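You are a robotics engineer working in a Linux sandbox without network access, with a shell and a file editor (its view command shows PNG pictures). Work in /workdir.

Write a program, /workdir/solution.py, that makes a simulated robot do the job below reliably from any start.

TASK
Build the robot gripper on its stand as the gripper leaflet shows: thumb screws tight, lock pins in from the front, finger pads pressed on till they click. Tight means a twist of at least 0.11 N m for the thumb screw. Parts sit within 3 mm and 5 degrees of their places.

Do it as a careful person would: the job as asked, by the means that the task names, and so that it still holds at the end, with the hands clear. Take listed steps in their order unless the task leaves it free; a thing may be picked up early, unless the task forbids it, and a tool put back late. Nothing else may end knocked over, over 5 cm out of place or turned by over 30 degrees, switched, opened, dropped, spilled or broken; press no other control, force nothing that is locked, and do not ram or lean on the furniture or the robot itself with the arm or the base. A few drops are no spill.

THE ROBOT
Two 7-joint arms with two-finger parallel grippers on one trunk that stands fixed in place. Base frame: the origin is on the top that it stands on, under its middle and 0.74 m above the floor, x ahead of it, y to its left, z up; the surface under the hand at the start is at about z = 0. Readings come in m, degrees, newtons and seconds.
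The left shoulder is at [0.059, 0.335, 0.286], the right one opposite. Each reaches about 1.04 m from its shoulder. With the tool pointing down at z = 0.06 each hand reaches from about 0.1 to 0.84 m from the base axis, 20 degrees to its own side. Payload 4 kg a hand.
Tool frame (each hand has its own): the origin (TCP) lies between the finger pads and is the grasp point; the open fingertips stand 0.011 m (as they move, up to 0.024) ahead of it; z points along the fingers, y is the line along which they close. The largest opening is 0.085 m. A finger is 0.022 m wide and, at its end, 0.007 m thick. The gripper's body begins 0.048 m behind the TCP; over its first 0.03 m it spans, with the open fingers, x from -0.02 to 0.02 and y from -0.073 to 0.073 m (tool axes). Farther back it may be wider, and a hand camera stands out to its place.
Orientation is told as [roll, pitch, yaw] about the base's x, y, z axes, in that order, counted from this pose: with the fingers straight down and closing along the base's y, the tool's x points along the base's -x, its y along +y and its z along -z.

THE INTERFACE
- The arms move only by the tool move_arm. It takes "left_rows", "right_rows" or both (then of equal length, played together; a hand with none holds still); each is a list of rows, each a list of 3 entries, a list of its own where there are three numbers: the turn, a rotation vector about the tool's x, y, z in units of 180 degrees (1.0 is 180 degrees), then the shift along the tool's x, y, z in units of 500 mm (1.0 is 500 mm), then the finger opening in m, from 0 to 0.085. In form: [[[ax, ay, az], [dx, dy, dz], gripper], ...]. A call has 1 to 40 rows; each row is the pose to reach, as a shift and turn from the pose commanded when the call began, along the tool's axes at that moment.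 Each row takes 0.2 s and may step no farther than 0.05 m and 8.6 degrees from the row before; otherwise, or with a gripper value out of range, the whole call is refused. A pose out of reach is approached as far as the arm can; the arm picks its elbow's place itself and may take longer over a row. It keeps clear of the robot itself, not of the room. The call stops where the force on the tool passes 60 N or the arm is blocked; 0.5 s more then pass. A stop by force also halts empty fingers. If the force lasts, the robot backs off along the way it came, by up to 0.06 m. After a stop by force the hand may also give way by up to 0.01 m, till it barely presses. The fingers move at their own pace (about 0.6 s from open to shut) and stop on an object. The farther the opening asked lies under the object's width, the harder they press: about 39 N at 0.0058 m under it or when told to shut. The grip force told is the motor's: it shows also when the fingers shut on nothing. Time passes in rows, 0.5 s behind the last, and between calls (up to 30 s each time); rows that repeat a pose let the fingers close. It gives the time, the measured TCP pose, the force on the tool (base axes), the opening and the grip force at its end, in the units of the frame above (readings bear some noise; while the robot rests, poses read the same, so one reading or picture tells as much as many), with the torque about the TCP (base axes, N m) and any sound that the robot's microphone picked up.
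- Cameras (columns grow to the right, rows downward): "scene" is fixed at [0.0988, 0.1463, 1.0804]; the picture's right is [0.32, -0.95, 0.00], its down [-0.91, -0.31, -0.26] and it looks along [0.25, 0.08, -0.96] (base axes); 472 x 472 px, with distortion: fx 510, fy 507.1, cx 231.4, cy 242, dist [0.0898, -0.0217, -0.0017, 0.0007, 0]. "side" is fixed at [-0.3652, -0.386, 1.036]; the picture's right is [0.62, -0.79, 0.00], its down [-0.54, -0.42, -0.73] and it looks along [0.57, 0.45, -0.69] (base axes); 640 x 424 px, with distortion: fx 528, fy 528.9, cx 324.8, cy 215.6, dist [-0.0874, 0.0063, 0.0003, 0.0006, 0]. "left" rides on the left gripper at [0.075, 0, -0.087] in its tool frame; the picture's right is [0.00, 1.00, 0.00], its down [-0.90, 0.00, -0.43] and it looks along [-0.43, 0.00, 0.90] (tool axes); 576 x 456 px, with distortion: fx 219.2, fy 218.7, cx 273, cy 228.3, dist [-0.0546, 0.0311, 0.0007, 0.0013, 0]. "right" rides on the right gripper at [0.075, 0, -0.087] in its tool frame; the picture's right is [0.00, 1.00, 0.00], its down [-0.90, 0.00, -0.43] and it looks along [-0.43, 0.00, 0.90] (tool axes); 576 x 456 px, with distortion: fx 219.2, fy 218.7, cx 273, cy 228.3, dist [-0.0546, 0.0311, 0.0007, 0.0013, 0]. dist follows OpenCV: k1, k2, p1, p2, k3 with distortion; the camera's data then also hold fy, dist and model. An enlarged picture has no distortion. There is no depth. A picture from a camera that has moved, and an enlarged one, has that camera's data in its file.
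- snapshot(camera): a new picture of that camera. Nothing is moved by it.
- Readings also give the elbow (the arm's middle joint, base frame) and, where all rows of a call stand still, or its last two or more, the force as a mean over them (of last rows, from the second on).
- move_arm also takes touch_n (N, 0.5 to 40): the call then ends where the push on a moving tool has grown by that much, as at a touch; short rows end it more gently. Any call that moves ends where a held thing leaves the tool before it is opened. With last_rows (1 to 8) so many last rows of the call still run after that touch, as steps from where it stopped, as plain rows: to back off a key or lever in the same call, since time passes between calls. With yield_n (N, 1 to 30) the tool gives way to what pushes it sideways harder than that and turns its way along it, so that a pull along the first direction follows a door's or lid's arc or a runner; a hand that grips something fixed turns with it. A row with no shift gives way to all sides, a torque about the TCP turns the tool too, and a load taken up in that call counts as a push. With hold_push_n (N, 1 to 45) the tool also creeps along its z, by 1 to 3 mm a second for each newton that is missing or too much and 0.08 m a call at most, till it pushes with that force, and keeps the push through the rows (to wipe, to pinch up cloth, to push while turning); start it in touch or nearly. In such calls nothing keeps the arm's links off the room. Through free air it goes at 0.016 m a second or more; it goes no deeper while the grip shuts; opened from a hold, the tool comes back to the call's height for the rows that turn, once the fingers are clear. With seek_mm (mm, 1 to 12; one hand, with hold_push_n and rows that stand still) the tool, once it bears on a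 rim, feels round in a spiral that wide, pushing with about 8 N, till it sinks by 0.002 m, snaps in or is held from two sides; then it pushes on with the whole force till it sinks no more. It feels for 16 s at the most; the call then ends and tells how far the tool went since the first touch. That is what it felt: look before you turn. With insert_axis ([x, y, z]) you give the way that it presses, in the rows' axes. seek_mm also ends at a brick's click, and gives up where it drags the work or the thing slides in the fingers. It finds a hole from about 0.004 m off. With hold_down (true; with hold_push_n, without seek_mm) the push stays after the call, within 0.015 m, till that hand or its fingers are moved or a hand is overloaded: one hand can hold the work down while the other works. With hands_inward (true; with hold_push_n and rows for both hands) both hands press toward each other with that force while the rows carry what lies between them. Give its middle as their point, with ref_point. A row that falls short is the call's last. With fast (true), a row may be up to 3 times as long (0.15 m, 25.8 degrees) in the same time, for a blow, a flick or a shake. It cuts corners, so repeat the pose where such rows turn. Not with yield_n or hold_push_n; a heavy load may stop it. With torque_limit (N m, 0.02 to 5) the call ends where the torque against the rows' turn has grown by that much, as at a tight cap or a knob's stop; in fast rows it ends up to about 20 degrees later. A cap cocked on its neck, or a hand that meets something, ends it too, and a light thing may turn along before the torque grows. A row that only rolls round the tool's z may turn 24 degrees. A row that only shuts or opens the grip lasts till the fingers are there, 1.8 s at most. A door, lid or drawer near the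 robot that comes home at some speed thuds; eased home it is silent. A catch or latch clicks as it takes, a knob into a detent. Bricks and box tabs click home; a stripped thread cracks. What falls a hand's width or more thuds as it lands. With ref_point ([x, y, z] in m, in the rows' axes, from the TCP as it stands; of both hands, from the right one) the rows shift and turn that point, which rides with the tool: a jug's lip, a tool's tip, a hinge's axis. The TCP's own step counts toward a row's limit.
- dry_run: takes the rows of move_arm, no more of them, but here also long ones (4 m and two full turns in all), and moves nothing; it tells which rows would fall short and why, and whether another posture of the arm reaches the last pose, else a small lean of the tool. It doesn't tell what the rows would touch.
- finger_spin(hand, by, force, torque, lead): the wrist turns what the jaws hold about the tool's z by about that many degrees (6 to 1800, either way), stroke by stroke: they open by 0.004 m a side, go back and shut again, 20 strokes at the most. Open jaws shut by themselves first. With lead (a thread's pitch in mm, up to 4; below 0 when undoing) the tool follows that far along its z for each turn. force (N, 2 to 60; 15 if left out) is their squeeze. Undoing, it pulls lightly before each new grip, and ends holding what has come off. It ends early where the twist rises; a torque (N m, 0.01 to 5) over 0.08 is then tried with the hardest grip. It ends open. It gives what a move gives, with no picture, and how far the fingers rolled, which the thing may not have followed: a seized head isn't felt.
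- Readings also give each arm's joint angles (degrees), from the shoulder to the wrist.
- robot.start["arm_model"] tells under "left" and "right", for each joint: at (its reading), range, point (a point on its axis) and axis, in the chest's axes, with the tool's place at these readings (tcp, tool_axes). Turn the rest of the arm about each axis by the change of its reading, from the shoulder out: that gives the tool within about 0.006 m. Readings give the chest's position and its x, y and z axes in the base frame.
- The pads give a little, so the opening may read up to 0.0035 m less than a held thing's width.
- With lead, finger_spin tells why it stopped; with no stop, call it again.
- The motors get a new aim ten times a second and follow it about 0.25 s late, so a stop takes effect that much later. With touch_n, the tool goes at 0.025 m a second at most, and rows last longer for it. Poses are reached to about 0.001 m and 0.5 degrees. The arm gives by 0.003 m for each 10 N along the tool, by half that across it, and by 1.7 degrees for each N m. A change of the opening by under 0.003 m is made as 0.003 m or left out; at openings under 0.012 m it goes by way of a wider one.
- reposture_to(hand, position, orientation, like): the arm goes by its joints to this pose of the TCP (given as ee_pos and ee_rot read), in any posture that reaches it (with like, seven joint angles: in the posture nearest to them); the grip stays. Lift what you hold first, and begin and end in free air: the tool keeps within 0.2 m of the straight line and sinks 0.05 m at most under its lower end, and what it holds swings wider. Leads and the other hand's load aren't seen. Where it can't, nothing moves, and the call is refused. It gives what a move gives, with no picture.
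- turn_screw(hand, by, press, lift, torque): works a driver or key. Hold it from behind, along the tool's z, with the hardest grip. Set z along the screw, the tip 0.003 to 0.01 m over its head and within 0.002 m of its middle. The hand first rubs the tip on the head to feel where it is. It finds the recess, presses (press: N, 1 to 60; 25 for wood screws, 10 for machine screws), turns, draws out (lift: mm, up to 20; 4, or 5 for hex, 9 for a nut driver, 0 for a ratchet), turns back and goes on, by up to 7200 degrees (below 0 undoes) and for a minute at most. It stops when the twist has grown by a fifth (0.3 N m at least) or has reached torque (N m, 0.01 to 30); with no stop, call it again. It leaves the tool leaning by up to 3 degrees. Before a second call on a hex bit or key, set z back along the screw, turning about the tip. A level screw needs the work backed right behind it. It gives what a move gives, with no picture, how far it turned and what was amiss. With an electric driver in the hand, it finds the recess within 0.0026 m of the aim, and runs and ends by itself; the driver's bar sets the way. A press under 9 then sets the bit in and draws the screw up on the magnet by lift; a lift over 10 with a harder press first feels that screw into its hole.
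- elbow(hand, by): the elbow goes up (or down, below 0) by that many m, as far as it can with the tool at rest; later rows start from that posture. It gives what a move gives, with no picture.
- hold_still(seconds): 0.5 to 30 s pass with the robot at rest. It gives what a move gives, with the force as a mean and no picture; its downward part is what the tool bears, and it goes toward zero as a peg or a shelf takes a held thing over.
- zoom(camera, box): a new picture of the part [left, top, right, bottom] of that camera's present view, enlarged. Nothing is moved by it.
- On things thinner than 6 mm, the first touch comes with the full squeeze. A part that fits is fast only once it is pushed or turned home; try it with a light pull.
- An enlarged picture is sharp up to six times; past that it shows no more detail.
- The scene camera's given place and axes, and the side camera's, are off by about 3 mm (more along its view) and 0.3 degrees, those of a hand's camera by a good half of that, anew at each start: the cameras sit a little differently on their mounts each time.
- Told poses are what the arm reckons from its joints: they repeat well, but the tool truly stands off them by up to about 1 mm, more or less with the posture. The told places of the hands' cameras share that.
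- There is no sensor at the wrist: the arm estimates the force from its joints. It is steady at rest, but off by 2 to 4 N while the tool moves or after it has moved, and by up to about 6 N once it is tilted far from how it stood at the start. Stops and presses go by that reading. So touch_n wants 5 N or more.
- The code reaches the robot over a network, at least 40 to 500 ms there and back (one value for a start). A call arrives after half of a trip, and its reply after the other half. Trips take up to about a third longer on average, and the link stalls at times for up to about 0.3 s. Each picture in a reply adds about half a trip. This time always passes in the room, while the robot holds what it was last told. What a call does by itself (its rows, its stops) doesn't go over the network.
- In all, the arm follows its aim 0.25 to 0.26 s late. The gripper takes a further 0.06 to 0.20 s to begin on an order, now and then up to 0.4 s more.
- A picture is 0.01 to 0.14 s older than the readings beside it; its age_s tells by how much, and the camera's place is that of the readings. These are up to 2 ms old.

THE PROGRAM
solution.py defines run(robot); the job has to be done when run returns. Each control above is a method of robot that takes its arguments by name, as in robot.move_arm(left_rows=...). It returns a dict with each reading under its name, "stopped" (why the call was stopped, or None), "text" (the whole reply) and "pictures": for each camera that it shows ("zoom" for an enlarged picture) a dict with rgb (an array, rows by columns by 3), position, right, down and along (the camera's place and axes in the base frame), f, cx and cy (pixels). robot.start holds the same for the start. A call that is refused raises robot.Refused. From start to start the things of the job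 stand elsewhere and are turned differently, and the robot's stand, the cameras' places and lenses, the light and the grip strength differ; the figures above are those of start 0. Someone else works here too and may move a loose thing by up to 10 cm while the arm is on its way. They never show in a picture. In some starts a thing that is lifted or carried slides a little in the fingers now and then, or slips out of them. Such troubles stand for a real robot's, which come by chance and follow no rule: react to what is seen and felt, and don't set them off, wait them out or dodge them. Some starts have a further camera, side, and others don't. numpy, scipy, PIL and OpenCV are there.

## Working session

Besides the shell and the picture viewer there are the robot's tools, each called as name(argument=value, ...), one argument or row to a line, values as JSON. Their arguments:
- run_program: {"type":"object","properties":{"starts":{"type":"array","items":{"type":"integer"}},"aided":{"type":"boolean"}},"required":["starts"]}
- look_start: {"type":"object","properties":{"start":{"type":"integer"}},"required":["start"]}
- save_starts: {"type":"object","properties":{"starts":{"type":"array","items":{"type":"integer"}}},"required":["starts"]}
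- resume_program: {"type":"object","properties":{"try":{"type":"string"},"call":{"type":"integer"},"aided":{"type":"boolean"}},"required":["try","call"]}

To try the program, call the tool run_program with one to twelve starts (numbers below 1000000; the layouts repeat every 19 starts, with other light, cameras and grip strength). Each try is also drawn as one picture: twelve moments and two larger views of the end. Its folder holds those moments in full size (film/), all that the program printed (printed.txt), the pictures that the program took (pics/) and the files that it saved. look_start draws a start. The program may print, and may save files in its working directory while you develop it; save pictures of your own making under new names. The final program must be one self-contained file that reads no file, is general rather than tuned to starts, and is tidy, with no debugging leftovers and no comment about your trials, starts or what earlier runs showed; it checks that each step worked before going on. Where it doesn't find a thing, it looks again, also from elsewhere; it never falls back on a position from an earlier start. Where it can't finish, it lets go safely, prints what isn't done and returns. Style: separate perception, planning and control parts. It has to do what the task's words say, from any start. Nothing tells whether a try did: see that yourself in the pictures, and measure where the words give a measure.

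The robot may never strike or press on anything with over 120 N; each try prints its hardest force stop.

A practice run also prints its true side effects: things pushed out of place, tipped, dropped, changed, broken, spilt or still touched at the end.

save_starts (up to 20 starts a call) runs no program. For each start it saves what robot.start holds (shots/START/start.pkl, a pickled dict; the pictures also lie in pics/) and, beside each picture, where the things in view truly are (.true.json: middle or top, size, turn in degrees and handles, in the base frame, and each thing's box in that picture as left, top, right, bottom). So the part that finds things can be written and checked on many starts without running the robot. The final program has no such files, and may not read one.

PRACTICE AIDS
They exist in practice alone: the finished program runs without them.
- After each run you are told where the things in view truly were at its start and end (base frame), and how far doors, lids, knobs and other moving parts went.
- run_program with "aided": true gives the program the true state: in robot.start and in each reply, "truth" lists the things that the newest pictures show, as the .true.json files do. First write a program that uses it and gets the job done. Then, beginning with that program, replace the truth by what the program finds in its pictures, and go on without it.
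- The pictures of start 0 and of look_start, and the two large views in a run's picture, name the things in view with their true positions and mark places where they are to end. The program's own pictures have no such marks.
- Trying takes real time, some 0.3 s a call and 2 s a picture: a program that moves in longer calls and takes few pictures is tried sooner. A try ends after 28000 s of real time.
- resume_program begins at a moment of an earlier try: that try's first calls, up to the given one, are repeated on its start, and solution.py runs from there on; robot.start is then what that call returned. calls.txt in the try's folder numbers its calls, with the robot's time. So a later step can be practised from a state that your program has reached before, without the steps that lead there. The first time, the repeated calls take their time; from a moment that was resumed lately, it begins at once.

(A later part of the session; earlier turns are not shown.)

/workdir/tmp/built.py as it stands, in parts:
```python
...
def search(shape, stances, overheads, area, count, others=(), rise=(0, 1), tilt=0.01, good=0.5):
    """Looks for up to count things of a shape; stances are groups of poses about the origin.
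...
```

View /workdir/tmp/a.png

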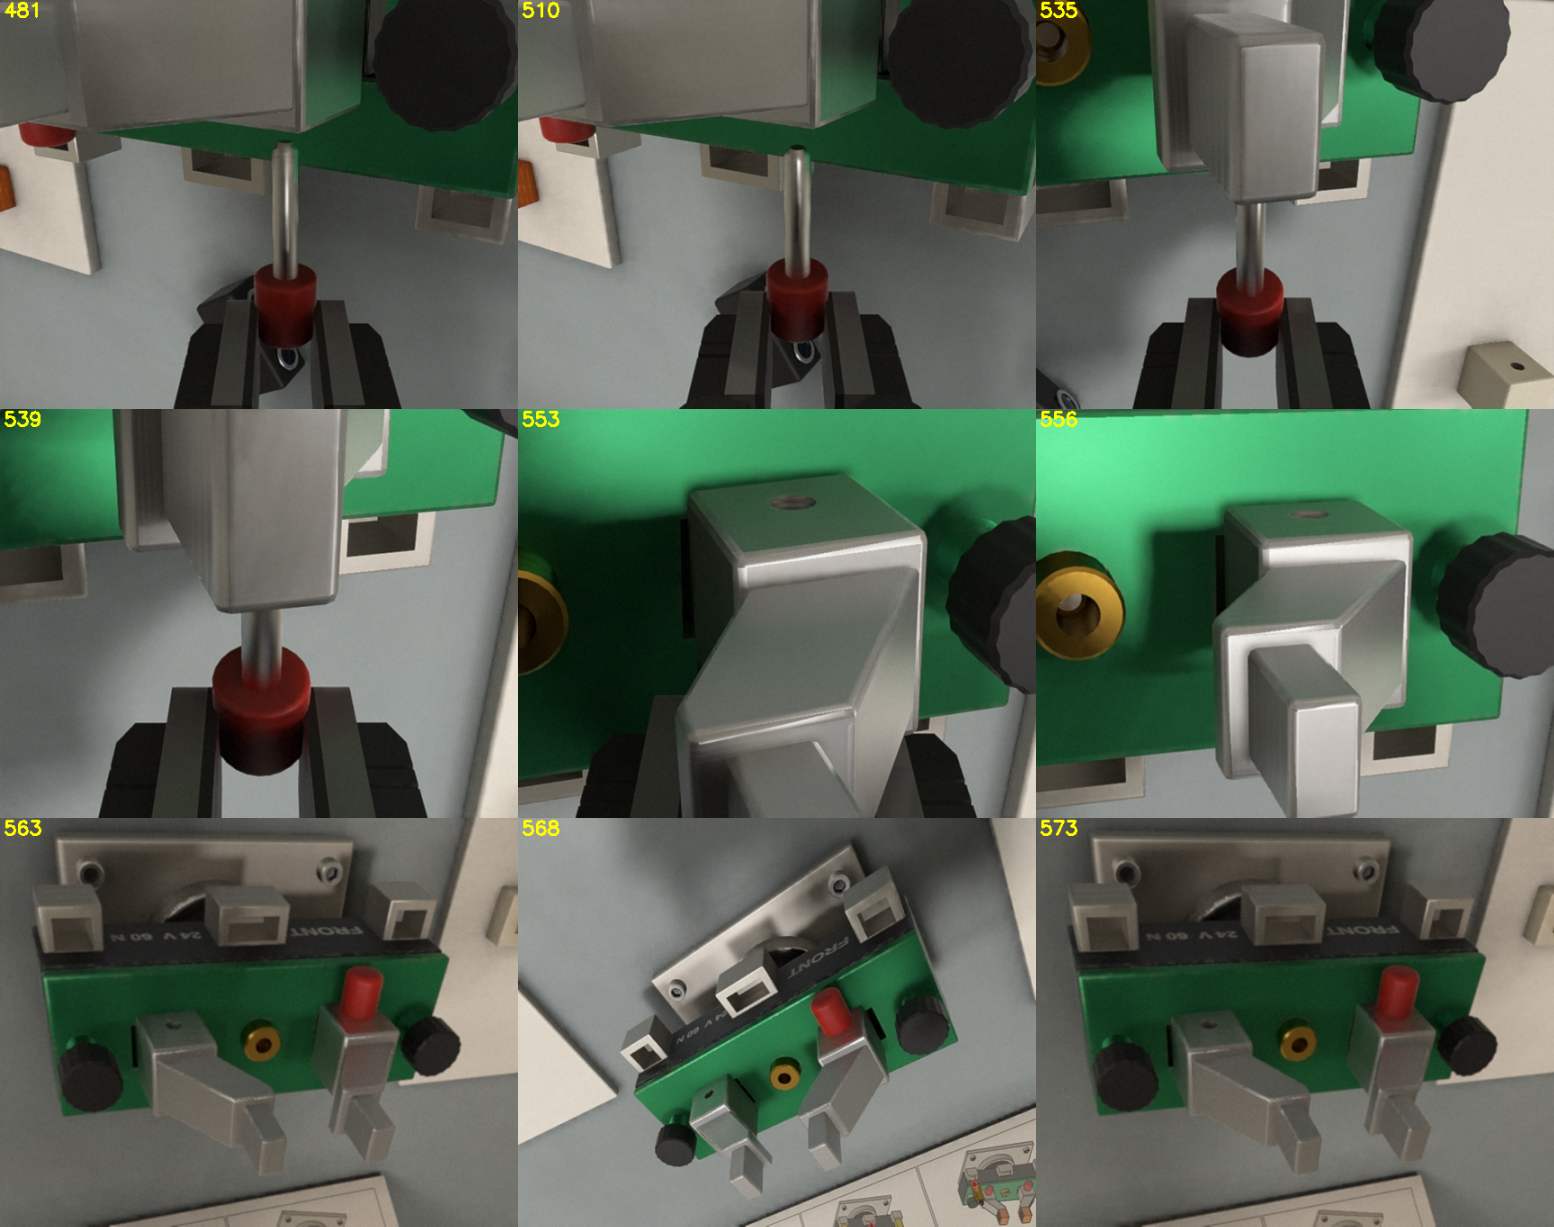

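```bash
cd /workdir; cat dev/m33_grasp.py
```

```text
from m32_motion import *
# ---8<---
class Grips:
    """All the ways to hold a kind of part: the tool's poses in the part's frame, widths and costs."""

    SHORTS = np.array([-5, -3, -1.5, 1, 3.5, 6, 9, 13]) * MM
    ASIDES = np.array([0, 3, -3, 6, -6, 10, -10, 15, -15]) * MM

    def __init__(self, rows):
        self.tools, self.widths, self.costs = (np.array(column) for column in zip(*rows))

    @classmethod
    @functools.cache
    def of(cls, kind):
        return cls([row for pinch in kind.pinches for row in cls._round(kind, *pinch)])

    @classmethod
    def _round(cls, kind, box, axis, cost):
        corners = block(*box) * MM
        low, high, closing = corners.min(0), corners.max(0), np.eye(3)[axis]
        middle, width = (low + high) / 2, (high - low)[axis]
        face = (np.random.default_rng(0).random((600, 3)) - 0.5) * (high - low) * (1 - closing)
        for lean in (7, *(range(0, 181, 15) if kind.turns % 2 == 0 else (-7, *range(0, 360, 15)))):
            forward = turn(closing, lean) @ (X if axis == 2 else -Z)
            R = np.c_[np.cross(closing, forward), closing, forward]
            across, ahead, skin = face @ R[:, 0], face @ forward, (kind.shape.skin[:, :3] - middle) @ R
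            for tip, aside in itertools.product(ahead.max() - cls.SHORTS, cls.ASIDES):
                touched = (np.abs(across - aside) < 10.5 * MM) & (ahead < tip - 0.5 * MM) & (ahead > tip - 28 * MM)
                if touched.mean() < 0.15:
                    continue
                span, bite = np.hypot(np.ptp(across[touched]), np.ptp(ahead[touched])), tip - ahead[touched].mean()
                off_centre = np.hypot(across[touched].mean() - aside, min(0, bite - 6 * MM))
                offset = np.array([aside, 0, tip - fingertip(width)])
                if span > 6 * MM and bite > 2.5 * MM and cls._has_room(skin - offset, width):
                    total = (cost + 0.25 * max(0.0, 13 - span / MM) + 0.15 * off_centre / MM
                             + 0.8 * (1 - touched.mean()) + 0.2 * max(0.0, 12 - (tip - ahead.min()) / MM))
                    yield from ((pose(middle + R @ offset, R @ turn(Z, flip)), width, total) for flip in (0, 180))

    @staticmethod
    def _has_room(skin, width):
        """Whether all of the part that lies behind the fingertips fits between the pads, links and palm."""
        tip = fingertip(width)
        within = skin[(skin[:, 2] < tip) & (np.abs(skin[:, 0]) < np.where(skin[:, 2] < tip - 0.036, 0.022, 0.012))]
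        room = np.interp(within[:, 2], [-0.0775, tip - 0.0445, tip - 0.036], [0.004, width / 2 - MM, width / 2 + 0.6 * MM])
        return np.all((np.abs(within[:, 1]) < room) & (within[:, 2] > -0.046))

    def alike(self, n):
        """Which grips are turned as a given one is."""
        return np.abs(self.tools[:, :3, :3] - self.tools[n, :3, :3]).max((1, 2)) < 1e-6


class Visit:
    """A hand's call at a part's place: it comes empty and leaves with the part, or the other way round.

    way holds the offsets by which the part leaves that place.
    """

    BACK = 0.06

    def __init__(self, hand, part_pose, grip, width, opening, way):
        self.hand, self.part_pose, self.grip, self.width = hand, part_pose, grip, width
        self.opening, self.way, self.posture = opening, way, None

    @property
    def tool(self):
        return self.part_pose @ self.grip

    def empty_path(self):
        back = self.tool @ pose((0, 0, -self.BACK))
        return [back, cruising(back)]

    def loaded_path(self):
        out = [shifted(self.tool, offset) for offset in self.way]
        return [*out, cruising(out[-1])]

    def path(self, taking):
        poses = [*self.empty_path()[::-1], self.tool, *self.loaded_path()]
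        return poses if taking else poses[::-1]


class Site:
    """What it costs to take or leave a part at a pose: by hand, grip and likeness of the pose.

    The costs are low guesses at first, and made true for those grips that come into question.
    """

    STEEPEST = 62
    MARGINS = (0, 1, 2, 3, 5, 8, 12)

    def __init__(self, kind, T, relief, way, spare, motions=None, seat=None, grips=None):
        self.grips, self.relief, self.motions, self.seat = grips or Grips.of(kind), relief, motions, seat
        self.poses, self.way, self.spare = T @ kind.likenesses, np.array(way), spare
        upward = np.einsum("lj,gjk->glk", self.poses[:, 2, :3], self.grips.tools[:, :3, :3])
        tilt, sight = (np.degrees(np.arccos(np.clip(upward @ v, -1, 1))) for v in (-Z, unit(NOMINAL_MOUNT[:3, 3])))
        cost = np.where(tilt < self.STEEPEST, (tilt / 36) ** 2 + tilt / 45 + np.maximum(0, sight - 55) / 15, np.inf)
        self.cost, self.checked = np.array([cost, cost]), np.isinf(cost).all(1)

    def shun(self, tool):
        """Raises the cost of the grips that are close to a pose of the tool."""
        self.cost += 3 * (np.abs(self.poses @ self.grips.tools[:, None] - tool)[..., :3, :].max((2, 3)) < 0.2)

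    def check(self, chosen):
        """Adds what crowding and the arm's posture cost to some grips; false if they all had it."""
        new = np.setdiff1d(chosen, np.flatnonzero(self.checked))
        self.checked[new] = True
        for width in np.unique(self.grips.widths[new]):
            same = new[self.grips.widths[new] == width]
            rows, likenesses = np.nonzero(np.isfinite(self.cost[:, same]).any(0))
            tools = self.poses[likenesses] @ self.grips.tools[same[rows]]
            self.cost[:, same[rows], likenesses] += self._crowding(tools, width)
            if self.motions:
                self.cost[:, same[rows], likenesses] += [self.motions.strain(hand, tools) for hand in HANDS]
        return len(new) > 0

    def _crowding(self, tools, width):
        wide, gap = width + self.spare, np.full(len(tools), 0.005)
        checks = ([(wide, True, 0, 0), (wide, False, 0, 0), (width, False, 0, 0)]
                  + [(wide, False, back, 0) for back in (0.012, 0.03, Visit.BACK)]
                  + [(width, False, 0, offset * share) for offset in self.way for share in (0.5, 1)])
        for opening, coarse, back, offset in checks:
            points, margins = hand_points(round(opening / MM), coarse)
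            for batch in np.array_split(np.flatnonzero(gap >= 0), len(tools) // 50 + 1):
                gaps = self.relief.gap(carried(tools[batch], points - back * Z) + offset) - margins
                gap[batch] = np.minimum(gap[batch], gaps.min(1, initial=1) + 1e-6)
        return np.where(gap < 0, np.inf, np.interp(gap / MM, (0, 1, 2, 3, 5), (5, 1.8, 0.8, 0.3, 0)))

    def visit(self, h, n, taking):
        """The cheapest visit with a hand and grip, if the arm can follow it; if not, it is struck off."""
        likeness, width = np.argmin(self.cost[h, n]), self.grips.widths[n]
        visit = Visit(HANDS[h], self.poses[likeness], self.grips.tools[n], width, width + self.spare, self.way)
        route = self.motions.route(visit.hand, visit.path(taking)) if np.isfinite(self.cost[h, n, likeness]) else None
        if route is None:
            self.cost[h, self.grips.alike(n), likeness] = np.inf
            return None
        visit.posture = route[0]
        return visit

    def best_visit(self, hands, taking):
        """The cheapest visit of all with one of some hands (None: there is none)."""
        allowed = np.where(np.isin(HANDS, hands), 0, np.inf)[:, None]
        while True:
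            leg = Leg(self, self, self.grips.costs + self.cost.min(2) + allowed)
            if np.isinf(leg.cost):
                return None
            visit = None if leg.check() else self.visit(leg.h, leg.n, taking)
            if visit:
                return visit


class Leg:
    """A part's move in one grip from one site to the next, with the cheapest hand and grip for it."""

    def __init__(self, start, end, costs):
        self.start, self.end, self.costs = start, end, costs
        self.h, self.n = np.unravel_index(np.argmin(costs), costs.shape)
        self.cost = costs[self.h, self.n]

    def check(self):
        """Has the cheapest grips checked at both sites; false if the very cheapest already was."""
        chosen = np.argsort(self.costs.min(0))[:6 + 100 // len(self.start.poses)]
        unchecked = [site for site in (self.start, self.end) if not site.checked[self.n]]
        return any([site.check(chosen) for site in unchecked])


class Transfers:
    """Plans how a part gets to its seat: straight there, or by way of the bench to be gripped anew."""

    TAKING, LEAVING, DETOUR, HAND_CHANGE = 0.011, 0.005, 8.0, 0.4

    def __init__(self, motions, scene):
        self.motions, self.scene = motions, scene

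    def _relief(self, point, part):
        return Relief(self.scene.near(point, 0.25, [part]), point, 0.22, MM, Site.MARGINS)

    def way_out(self, part, seat):
        """How a part gets free: along its axis out of a holder or its seat, else upward, else sideways first."""
        kind, others = part.kind, self.scene.near(part.middle, part.kind.shape.radius + 0.05, [part])
        for holder in (*self.scene.holders(kind), seat):
            if holder.holds(part):
                return [holder.pose[:3, 2] * (kind.travel + 0.006)]
        skin = place(part.pose, kind.shape.skin[:, :3])

        def touches(way):
            steps = np.vstack([np.linspace(a, b, 13)[1:] for a, b in itertools.pairwise([0 * Z, *way, way[-1] + 0.06 * Z])])
            points = skin + steps[:, None]
            return sum(shape.filled(place(inverse(T), points), -0.7 * MM).sum() for shape, T in others)

        upward = [0.02 * Z]
        if not touches(upward):
            return upward
        sideways = [[0.003 * Z, 0.003 * Z + turn(Z, yaw) @ X * length]
                    for length in (0.012, 0.03) for yaw in range(0, 360, 30)]
        return min([upward, *sideways], key=touches)

    def free_spots(self, count, hand):
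        """Bare places on the bench for a hand, roomy ones near the stand first."""
        middle, half = self.scene.area
        spots = np.mgrid[-1:1:40j, -1:1:56j].reshape(2, -1).T * (half - 0.07) + middle
        room = np.max([r * (self.motions.relief.gap(np.c_[spots, np.full(len(spots), r + MM)]) >= r - 1e-6)
                       for r in (0.045, 0.06, 0.07, 0.085)], 0)
        near_arm = np.linalg.norm(spots - self.motions.arms[hand].shoulder[:2], axis=1)
        cost = np.linalg.norm(spots - middle, axis=1) - 8 * room + 3 * np.abs(np.clip(near_arm, 0.36, 0.55) - near_arm)
        cost[room == 0] = np.inf
        for _ in range(count):
            best = np.argmin(cost)
            if np.isfinite(cost[best]):
                yield np.r_[spots[best], 0]
            cost[np.linalg.norm(spots - spots[best], axis=1) < 0.1] = np.inf

    @staticmethod
    @functools.cache
    def _bare_bench(kind):
        """A site on an empty bench for each steady way to lie."""
        bare, sites = Relief([], (0, 0), 0.01, MM, Site.MARGINS), []
        for up, tips in kind.rests:
            if tips > (6 if kind.turns > 12 else 10):
                sites.append(Site(kind, kind.lying(up), bare, [0.02 * Z], Transfers.TAKING))
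                sites[-1].cost += 30 / tips
        return sites

    def _cheapest_legs(self, start, stops, end):
        """The cheapest chain of legs from one site to another by way of any of the stops."""
        costs = {site: site.cost.min(2) for site in (start, *stops, end)}
        legs = {(a, b): Leg(a, b, start.grips.costs + costs[a] + costs[b])
                for a in (start, *stops) for b in (*stops, end) if a is not b}
        chains = {a: [legs[a, end]] for a in (start, *stops)}
        for _ in range(3):
            chains = {a: min([chain, *[[legs[a, b], *chains[b]] for b in stops if b is not a]],
                             key=lambda chain: sum(leg.cost + self.DETOUR for leg in chain))
                      for a, chain in chains.items()}
        return chains[start]

    def _set_down(self, part, leg, onward):
        """A visit that ends a leg on the bench such that the next leg can begin there."""
        for spot in self.free_spots(6, HANDS[leg.h]):
            relief, options = self._relief(spot, part), []
            for yaw in range(0, 360, 30):
                T = pose(spot, turn(Z, yaw)) @ leg.end.poses[0]
                site = Site(part.kind, T, relief, [0.02 * Z], self.TAKING, self.motions)
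                site.check([leg.n, onward.n])
                options += [(site.cost[leg.h, leg.n].min() + site.cost[h, onward.n].min()
                             + self.HAND_CHANGE * (h != leg.h), site, h)
                            for h in ([onward.h] if onward.end.seat else [0, 1])]
            for cost, site, h in sorted(options, key=lambda option: option[0])[:4]:
                leaving = site.visit(leg.h, leg.n, False) if np.isfinite(cost) else None
                if leaving and site.visit(h, onward.n, True):
                    return leaving
        return None

    def seat_site(self, part, seat, grips=None):
        kind, goal = part.kind, seat.pose
        return Site(kind, goal @ pose((0, 0, kind.falls)), self._relief(goal[:3, 3], part),
                    [goal[:3, 2] * (kind.travel + 0.006)], self.LEAVING if seat.push else self.TAKING,
                    self.motions, seat, grips)

    def set_aside(self, part, hand, grip):
        """A visit that leaves a part on the bench in the grip that it is in, lying steadily if it can."""
        kind = part.kind
        upright = np.linalg.solve(grip.tools[0, :3, :3].T, -Z)
        stances = [(up, 0) for up, _ in kind.rests] + [(upright, height) for height in (0, 0.005, 0.012)]
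        for (up, height), spot in itertools.product(stances, self.free_spots(3, hand)):
            relief = self._relief(spot, part)
            for yaw in (0, 180, 90, -90):
                visit = Site(kind, kind.lying(up, yaw, spot + height * Z), relief, [0.02 * Z], self.TAKING,
                             self.motions, grips=grip).best_visit([hand], False)
                if visit:
                    return visit
        raise Trouble(f"no place found to lay the {kind.name} down")

    def nudge(self, part, offset):
        """A visit that grips a fitted part to slide it by an offset (None: there is no room)."""
        self.motions.furnish(self.scene)
        return Site(part.kind, part.pose, self._relief(part.middle, part), [offset], 0.008,
                    self.motions).best_visit(HANDS, True)

    def _stops(self, part):
        """Where a part can be left to be gripped anew: in an empty upright holder, or on the bench."""
        empty = [holder for holder in self.scene.holders(part.kind) if holder.pose[2, 2] > 0.9 and all(
            np.linalg.norm(other.middle - holder.pose[:3, 3]) > 0.5 * other.kind.shape.radius + 0.02
            for other in self.scene.parts)]
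        return [self.seat_site(part, holder) for holder in empty] + self._bare_bench(part.kind)

    def plan(self, part, seat, hand_in_use, shunned=()):
        """The next leg of a part's way to its seat: a visit to take it and one to leave it.

        Also gives the seat or holder that it is left in (None: on the bench).
        shunned are poses of the tool at which something went wrong before.
        """
        kind, grips = part.kind, Grips.of(part.kind)
        self.motions.furnish(self.scene)
        start = Site(kind, part.pose, self._relief(part.middle, part), self.way_out(part, seat),
                     self.TAKING, self.motions)
        start.cost[HANDS.index(other_hand(hand_in_use))] += self.HAND_CHANGE
        end, stops = self.seat_site(part, seat), self._stops(part)
        for site, tool in itertools.product((start, end), shunned):
            site.shun(tool)
        for _ in range(600):
            legs = self._cheapest_legs(start, stops, end)
            first = legs[0]
            if any(np.isinf(leg.cost) for leg in legs):
                break
            if any([leg.check() for leg in legs]):
                continue
            visits = [site.visit(leg.h, leg.n, site is leg.start)
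                      for leg in legs for site in (leg.start, leg.end) if site.motions]
            if not all(visits):
                continue
            leaving = visits[1] if first.end.seat else self._set_down(part, first, legs[1])
            if leaving:
                return visits[0], leaving, first.end.seat
            start.cost[first.h, grips.alike(first.n)] = np.inf
        raise Lost(part, "can't be gripped as it seems to lie")
```

```bash
cd /workdir; for f in runs/02[6-9]*/log.txt runs/03*/log.txt; do awk -v f=$(basename $(dirname $f)) '/^==== /{if(on)print f,s; on=($0~/lock pin/); s=""} on&&/^== plan/{s=s" ["$5" "$8" "$9" "$11" "$12" "$13" "$15" "$16" "$17"]"} on&&/\* touch/{s=s sprintf(" %.1f",$3*1000)} on&&/\* eased/{s=s" eased"} on&&/\* end/{s=s sprintf(" END%.1f",$3*1000)} on&&/^!!/{s=s" !!"} END{if(on)print f,s}' $f; done | cut -c1-260
```

```text
027_start0  [left 0>15 to=seat <0.00 -21.51 18.00 -69.3 -69.3 -69.3>] -1.2 END-1.7
027_start0  [left 15>0 to=seat <0.00 -20.01 18.00 -69.3 -69.3 -69.3>] -1.8 END-2.2
027_start1  [right 21>21 to=seat <0.00 -20.04 19.58 -80.2 80.2 61.5>] -1.2 END-2.3 !!
027_start1  [left 0>30 to=seat <0.00 -21.51 18.00 -69.3 69.3 69.3>] -0.8 END-2.6
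027_start3  [right 0>15 to=seat <0.00 -21.51 18.00 -69.3 -69.3 -69.3>] -1.3 END-1.7
027_start3  [right 21>15 to=seat <0.00 -20.04 19.58 -80.2 80.2 61.5>] 26.6 3.9 END-1.4
027_start4  [left 15>15 to=seat <0.00 -21.51 18.00 -69.3 -69.3 -69.3>] !! [left 15>15 to=seat <0.00 -21.51 14.00 -69.3 69.3 69.3>] !! [right 15>21 to=seat <0.00 -20.04 19.58 -80.2 80.2 61.5>] !! [right 26>21 to=seat <0.00 -20.04 19.58 -80.2 80.2 61.5>] !! !! [
027_start4  [right 9>0 to=seat <0.00 -21.51 18.00 -69.3 -69.3 -69.3>] -1.2 END-1.6
027_start5  [left 0>15 to=seat <0.00 -21.51 18.00 -69.3 69.3 69.3>] 26.2 -1.1 END-1.4
027_start5  [right 30>15 to=seat <0.00 -21.51 18.00 -69.3 69.3 69.3>] -1.0 END-1.6
028_start10  [left 21>15 to=seat <0.00 -20.04 19.58 -80.2 80.2 61.5>] -0.9 END-1.1
028_start10  [right 15>0 to=seat <0.00 -18.01 18.00 -69.3 -69.3 -69.3>] -0.8 END-1.8
028_start12  [left 15>15 to=seat <0.00 -21.51 18.00 -69.3 -69.3 -69.3>] -0.9 END-2.3
028_start12  [left 0>0 to=seat <0.00 -18.01 18.00 -69.3 -69.3 -69.3>] -1.1 END-3.6
028_start6  [left 15>15 to=seat <0.00 -16.59 22.80 -80.2 80.2 61.5>] -1.0 END-1.4
028_start6  [right 15>0 to=seat <0.00 -18.01 18.00 -69.3 -69.3 -69.3>] -1.0 END-2.0
028_start8  [right 15>15 to=seat <0.00 -16.59 22.80 -80.2 80.2 61.5>] -1.6 END-2.1
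028_start8  [right 15>0 to=seat <0.00 -18.01 18.00 -69.3 -69.3 -69.3>] 25.6 14.0 END-1.4
028_start9  [left 30>15 to=seat <0.00 -21.51 18.00 -69.3 69.3 69.3>] -0.7 END-1.3
028_start9  [right 0>0 to=seat <0.00 -18.01 18.00 -69.3 -69.3 -69.3>] -0.9 END-1.8
031_start32  [left 1>15 to=seat <0.00 -21.51 18.00 -69.3 -69.3 -69.3>] -0.7 END-2.6
031_start32  [right 1>0 to=seat <0.00 -18.01 18.00 -69.3 -69.3 -69.3>] -1.2 END-1.5
031_start33  [left 22>15 to=seat <0.00 -16.59 22.80 -80.2 80.2 61.5>] -0.8 END-0.9
031_start33  [right 1>0 to=seat <0.00 -18.01 18.00 -69.3 -69.3 -69.3>] -1.1 END-1.9
031_start34  [left 16>15 to=seat <0.00 -16.59 22.80 -80.2 80.2 61.5>] -1.0 END-2.0
031_start34  [left 47>14 to=holder <0.00 -21.85 12.50 -58.1 -58.1 -75.7>] -0.4 END-0.4 [left 1>0 to=seat <0.00 -18.01 18.00 -69.3 -69.3 -69.3>] 19.4 END15.0 13.7 END10.4 14.5 END10.7 !! [left 7>15 to=seat <0.00 -21.51 18.00 -69.3 -69.3 -69.3>] 1.5 END-1.1
031_start35  [left 22>15 to=seat <0.00 -17.63 18.93 -80.2 80.2 61.5>] -1.0 END-1.7
031_start35  [right 1>0 to=seat <0.00 -18.01 18.00 -69.3 -69.3 -69.3>] -1.2 END-1.2
031_start36  [left 15>15 to=seat <0.00 -21.51 18.00 -69.3 -69.3 -69.3>] -1.1 END-1.9
031_start36  [left 1>0 to=seat <0.00 -18.01 18.00 -69.3 -69.3 -69.3>] -0.9 END-3.6
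031_start37  [left 16>15 to=seat <0.00 -20.04 19.58 -80.2 80.2 61.5>] -0.8 END-1.3
031_start37  [right 15>0 to=seat <0.00 -18.01 18.00 -69.3 69.3 69.3>] -0.9 END-1.8
032_start34  [left 47>14 to=holder <0.00 -21.85 12.50 -58.1 -58.1 -75.7>] -0.8 END-0.8 !! [left 4>0 to=seat <0.00 -21.51 18.00 -69.3 -69.3 -69.3>] 13.0 END-1.2
034_start58  [left 30>15 to=seat <0.00 -21.51 18.00 -69.3 -69.3 -69.3>] -0.9 END-1.5
034_start58  [left 1>30 to=seat <0.00 -21.51 18.00 -69.3 69.3 69.3>] 26.7 27.3 27.5 27.4 27.2 END28.5 26.4 26.3 25.6 25.5 END28.5 25.5 17.5 END-4.2 !! !! !!
034_start59  [right 16>15 to=seat <0.00 -20.04 19.58 -80.2 80.2 61.5>] 26.3 26.2 26.6 -1.1 END-1.1
034_start59  [left 15>0 to=seat <0.00 -18.01 18.00 -69.3 -69.3 -69.3>] 25.9 -0.8 END-1.8
034_start61  [left 15>15 to=seat <0.00 -21.51 18.00 -69.3 -69.3 -69.3>] -0.9 END-1.3
034_start61  [left 1>15 to=seat <0.00 -21.51 18.00 -69.3 -69.3 -69.3>] -1.4 END-2.1
034_start62  [left 15>15 to=seat <0.00 -21.51 18.00 -69.3 69.3 69.3>] 27.6 -0.3 END-0.4
034_start62  [right 45>0 to=seat <0.00 -21.51 18.00 -69.3 -69.3 -69.3>] -0.6 END-2.4
034_start67  [left 22>15 to=seat <0.00 -20.04 19.58 -80.2 80.2 61.5>] -0.1 END-0.1
034_start67  [right 15>15 to=seat <0.00 -21.51 18.00 -69.3 69.3 69.3>] -0.7 END-0.8
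034_start68  [right 22>15 to=seat <0.00 -20.04 19.58 -80.2 80.2 61.5>] -0.0 END-0.1
034_start68  [right 15>15 to=seat <0.00 -21.51 18.00 -69.3 69.3 69.3>] -0.3 END-1.3
```

```bash
cd /workdir; cat > tmp/pinstat.py <<'E'
import re,glob,numpy as np
rows=[]
for f in sorted(glob.glob('/workdir/runs/03[14]*/log.txt')+glob.glob('/workdir/runs/028*/log.txt')):
    txt=open(f).read()
    for sec in re.split(r'^==== ',txt,flags=re.M):
        if not sec.startswith('lock pin'): continue
        first=sec.split('* touch')[0]
        fits=re.findall(r'\. finger n=\d.*by <(\S+) (\S+) (\S+) \|',first)
        s=np.array(fits,float).sum(0) if fits else None
        mis=re.findall(r'misfit <(\S+) (\S+) (\S+) \|',sec)
        t=re.findall(r'\* touch (\S+) <(\S+) (\S+) ',sec)
        held=re.findall(r'\. held <(\S+) (\S+) (\S+) \| (\S+) (\S+) (\S+)>',first)
        tilt=re.search(r'tilt (\S+)',sec).group(1)
        print(f[14:26],sec[9],tilt,'finger',None if s is None else s.round(2),'mis',mis[:1],'touch',[(round(float(a)*1e3,1),b,c) for a,b,c in t[:3]],held[:1])
E
python tmp/pinstat.py | cut -c1-260
```

```text
028_start10/ 0 21>15 finger [-0.13  0.08  0.76] mis [('0.27', '0.09', '-1.18')] touch [(-0.9, '0.38', '0.69')] [('-0.24', '0.10', '-0.07', '-0.1', '-0.1', '0.1')]
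028_start10/ 1 15>0 finger [-0.51  0.43  0.04] mis [('0.41', '-0.08', '-1.19')] touch [(-0.8, '-0.08', '-0.08')] [('-0.21', '0.06', '-0.03', '-0.0', '-0.2', '-0.1')]
028_start12/ 0 15>15 finger [-0.36 -0.07 -0.15] mis [('-0.24', '-0.10', '-2.26')] touch [(-0.9, '0.25', '-0.50')] [('-0.07', '0.05', '0.08', '-0.0', '-0.1', '-0.1')]
028_start12/ 1 0>0 finger [ 0.71  0.42 -0.41] mis [('0.21', '-0.14', '-0.93')] touch [(-1.1, '0.06', '0.42')] [('-0.47', '-0.09', '-0.15', '0.0', '-0.2', '0.2')]
028_start6/l 0 15>15 finger [0.49 0.81 0.76] mis [('0.49', '0.21', '-1.14')] touch [(-1.0, '0.53', '0.05')] [('-0.05', '-0.02', '0.03', '0.0', '0.0', '-0.0')]
028_start6/l 1 15>0 finger [-1.63 -0.23  0.49] mis [('0.56', '-0.05', '-1.16')] touch [(-1.0, '-0.06', '-0.18')] [('-0.30', '0.05', '-0.09', '-0.0', '-0.3', '-0.1')]
028_start8/l 0 15>15 finger [-0.7   0.57  0.63] mis [('-1.10', '0.15', '-1.47')] touch [(-1.6, '0.27', '0.05')] [('0.02', '-0.00', '0.05', '-0.0', '-0.0', '0.0')]
028_start8/l 1 15>0 finger [-0.63 -1.29  0.61] mis [('-0.49', '-0.07', '-1.17')] touch [(25.6, '-0.21', '0.52'), (14.0, '0.09', '0.29')] [('-0.30', '0.02', '-0.04', '-0.0', '-0.0', '-0.0')]
028_start9/l 0 30>15 finger [-2.07  0.27  0.74] mis [('-1.12', '0.05', '-1.53')] touch [(-0.7, '0.23', '0.47')] [('-0.27', '0.04', '-0.03', '-0.0', '-0.1', '0.1')]
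028_start9/l 1 0>0 finger [-0.33 -0.94  0.58] mis [('0.15', '0.01', '-1.62')] touch [(-0.9, '0.29', '0.39')] [('0.14', '0.02', '0.15', '-0.0', '0.0', '-0.0')]
031_start32/ 0 1>15 finger [-1.11  0.27  0.6 ] mis [('0.08', '0.03', '-1.56')] touch [(-0.7, '-0.04', '0.19')] [('0.13', '0.00', '0.17', '-0.0', '0.0', '-0.0')]
031_start32/ 1 1>0 finger [-0.27  0.15 -0.02] mis [('0.20', '-0.05', '-1.41')] touch [(-1.2, '-0.28', '-0.19')] [('0.03', '-0.02', '0.20', '0.0', '0.2', '0.0')]
031_start33/ 0 22>15 finger [0.12 1.67 0.75] mis [('-0.68', '0.12', '-1.52')] touch [(-0.8, '-0.34', '-0.25')] [('-0.17', '0.03', '-0.03', '-0.0', '-0.0', '0.1')]
031_start33/ 1 1>0 finger [-1.41 -0.42  0.34] mis [('0.47', '0.01', '-1.16')] touch [(-1.1, '-0.03', '-0.61')] [('-0.04', '0.00', '0.06', '-0.0', '-0.2', '0.0')]
031_start34/ 0 16>15 finger [0.14 1.14 0.43] mis [('-0.19', '0.06', '-2.09')] touch [(-1.0, '0.28', '-0.46')] [('0.02', '0.02', '0.03', '-0.0', '-0.1', '0.0')]
031_start34/ 1 47>14 finger None mis [('-0.20', '0.00', '-1.73')] touch [(-0.4, '0.22', '0.36'), (19.4, '0.04', '0.44'), (13.7, '0.13', '-0.37')] [('0.22', '0.07', '0.18', '-0.0', '-0.2', '-0.1')]
031_start35/ 0 22>15 finger [-1.58 -0.8   0.59] mis [('-0.43', '0.10', '-1.09')] touch [(-1.0, '-0.23', '0.67')] [('0.07', '0.01', '0.06', '-0.0', '-0.0', '0.0')]
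031_start35/ 1 1>0 finger [-0.4  -0.95  0.64] mis [('-0.43', '-0.08', '-1.52')] touch [(-1.2, '-0.03', '-0.52')] [('0.42', '0.03', '0.39', '-0.0', '0.4', '-0.1')]
031_start36/ 0 15>15 finger [-0.38  0.11  0.05] mis [('-0.24', '0.09', '-1.63')] touch [(-1.1, '0.37', '0.07')] [('0.03', '0.03', '0.12', '-0.0', '0.1', '-0.1')]
031_start36/ 1 1>0 finger [ 0.71  0.67 -0.58] mis [('-0.35', '-0.14', '-1.05')] touch [(-0.9, '0.39', '0.69')] [('0.11', '-0.07', '0.09', '0.0', '-0.3', '0.1')]
031_start37/ 0 16>15 finger [-0.04  1.03  0.51] mis [('-0.48', '0.21', '-1.38')] touch [(-0.8, '0.16', '-0.28')] [('0.13', '0.01', '0.17', '-0.0', '-0.0', '0.0')]
031_start37/ 1 15>0 finger [-0.51  1.08  0.76] mis [('0.30', '0.03', '-1.42')] touch [(-0.9, '0.19', '0.23')] [('-0.13', '-0.02', '-0.01', '0.0', '-0.1', '-0.0')]
034_start58/ 0 30>15 finger [-0.88  0.48  0.27] mis [('-0.62', '-0.06', '-1.35')] touch [(-0.9, '-0.27', '-0.22')] [('0.13', '-0.01', '0.21', '0.0', '0.1', '0.0')]
034_start58/ 1 1>30 finger [-0.4  -0.86  0.27] mis [] touch [(26.7, '0.91', '0.69'), (27.3, '-0.30', '-0.31'), (27.5, '0.20', '-0.47')] [('-0.28', '-0.02', '-0.08', '0.0', '-0.2', '-0.1')]
034_start59/ 0 16>15 finger [ 0.12 -0.02  0.32] mis [('-0.39', '0.09', '-0.87')] touch [(26.3, '-0.22', '0.39'), (26.2, '-0.13', '-0.08'), (26.6, '0.53', '0.26')] [('0.20', '-0.02', '0.09', '0.0', '0.0', '-0.0')]
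034_start59/ 1 15>0 finger [0.01 0.   0.06] mis [('-0.46', '-0.08', '-1.01')] touch [(25.9, '-0.41', '0.08'), (-0.8, '0.08', '0.17')] [('0.05', '0.01', '0.12', '-0.0', '-0.1', '-0.0')]
034_start61/ 0 15>15 finger [ 0.29 -0.02  0.27] mis [('-0.71', '0.17', '-1.17')] touch [(-0.9, '0.22', '0.45')] [('-0.09', '0.00', '0.05', '-0.0', '0.0', '-0.0')]
034_start61/ 1 1>15 finger [0.41 0.32 0.68] mis [('-0.15', '-0.16', '-0.04')] touch [(-1.4, '-0.28', '0.61')] [('-0.12', '-0.04', '-0.00', '0.0', '-0.0', '0.1')]
034_start62/ 0 15>15 finger [-0.3   1.41  0.72] mis [('-0.18', '0.15', '-0.53')] touch [(27.6, '0.32', '-0.28'), (-0.3, '-0.15', '0.25')] [('-0.16', '-0.02', '0.03', '0.0', '-0.1', '-0.1')]
034_start62/ 1 45>0 finger [-0.29 -0.58  0.06] mis [('-0.12', '-0.08', '-0.41')] touch [(-0.6, '0.22', '0.29')] [('-0.03', '-0.00', '0.07', '0.0', '-0.1', '0.0')]
034_start67/ 0 22>15 finger [-0.4   2.22  0.54] mis [('-0.95', '0.15', '-0.88')] touch [(-0.1, '0.29', '0.14')] [('-0.21', '0.03', '0.04', '-0.0', '-0.1', '0.0')]
034_start67/ 1 15>15 finger [-0.6  -0.5   0.62] mis [('-0.14', '0.15', '-0.38')] touch [(-0.7, '-0.28', '0.11')] [('-0.07', '0.04', '0.03', '-0.0', '-0.2', '0.0')]
034_start68/ 0 22>15 finger [ 0.33  2.27 -0.08] mis [('-0.63', '0.01', '-0.98')] touch [(-0.0, '-0.09', '0.44')] [('-0.19', '-0.06', '0.02', '0.0', '-0.1', '-0.1')]
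034_start68/ 1 15>15 finger [-0.3  -1.74 -0.13] mis [('-0.07', '-0.10', '-0.36')] touch [(-0.3, '0.31', '0.32')] [('-0.16', '-0.01', '-0.04', '0.0', '-0.2', '-0.0')]
```

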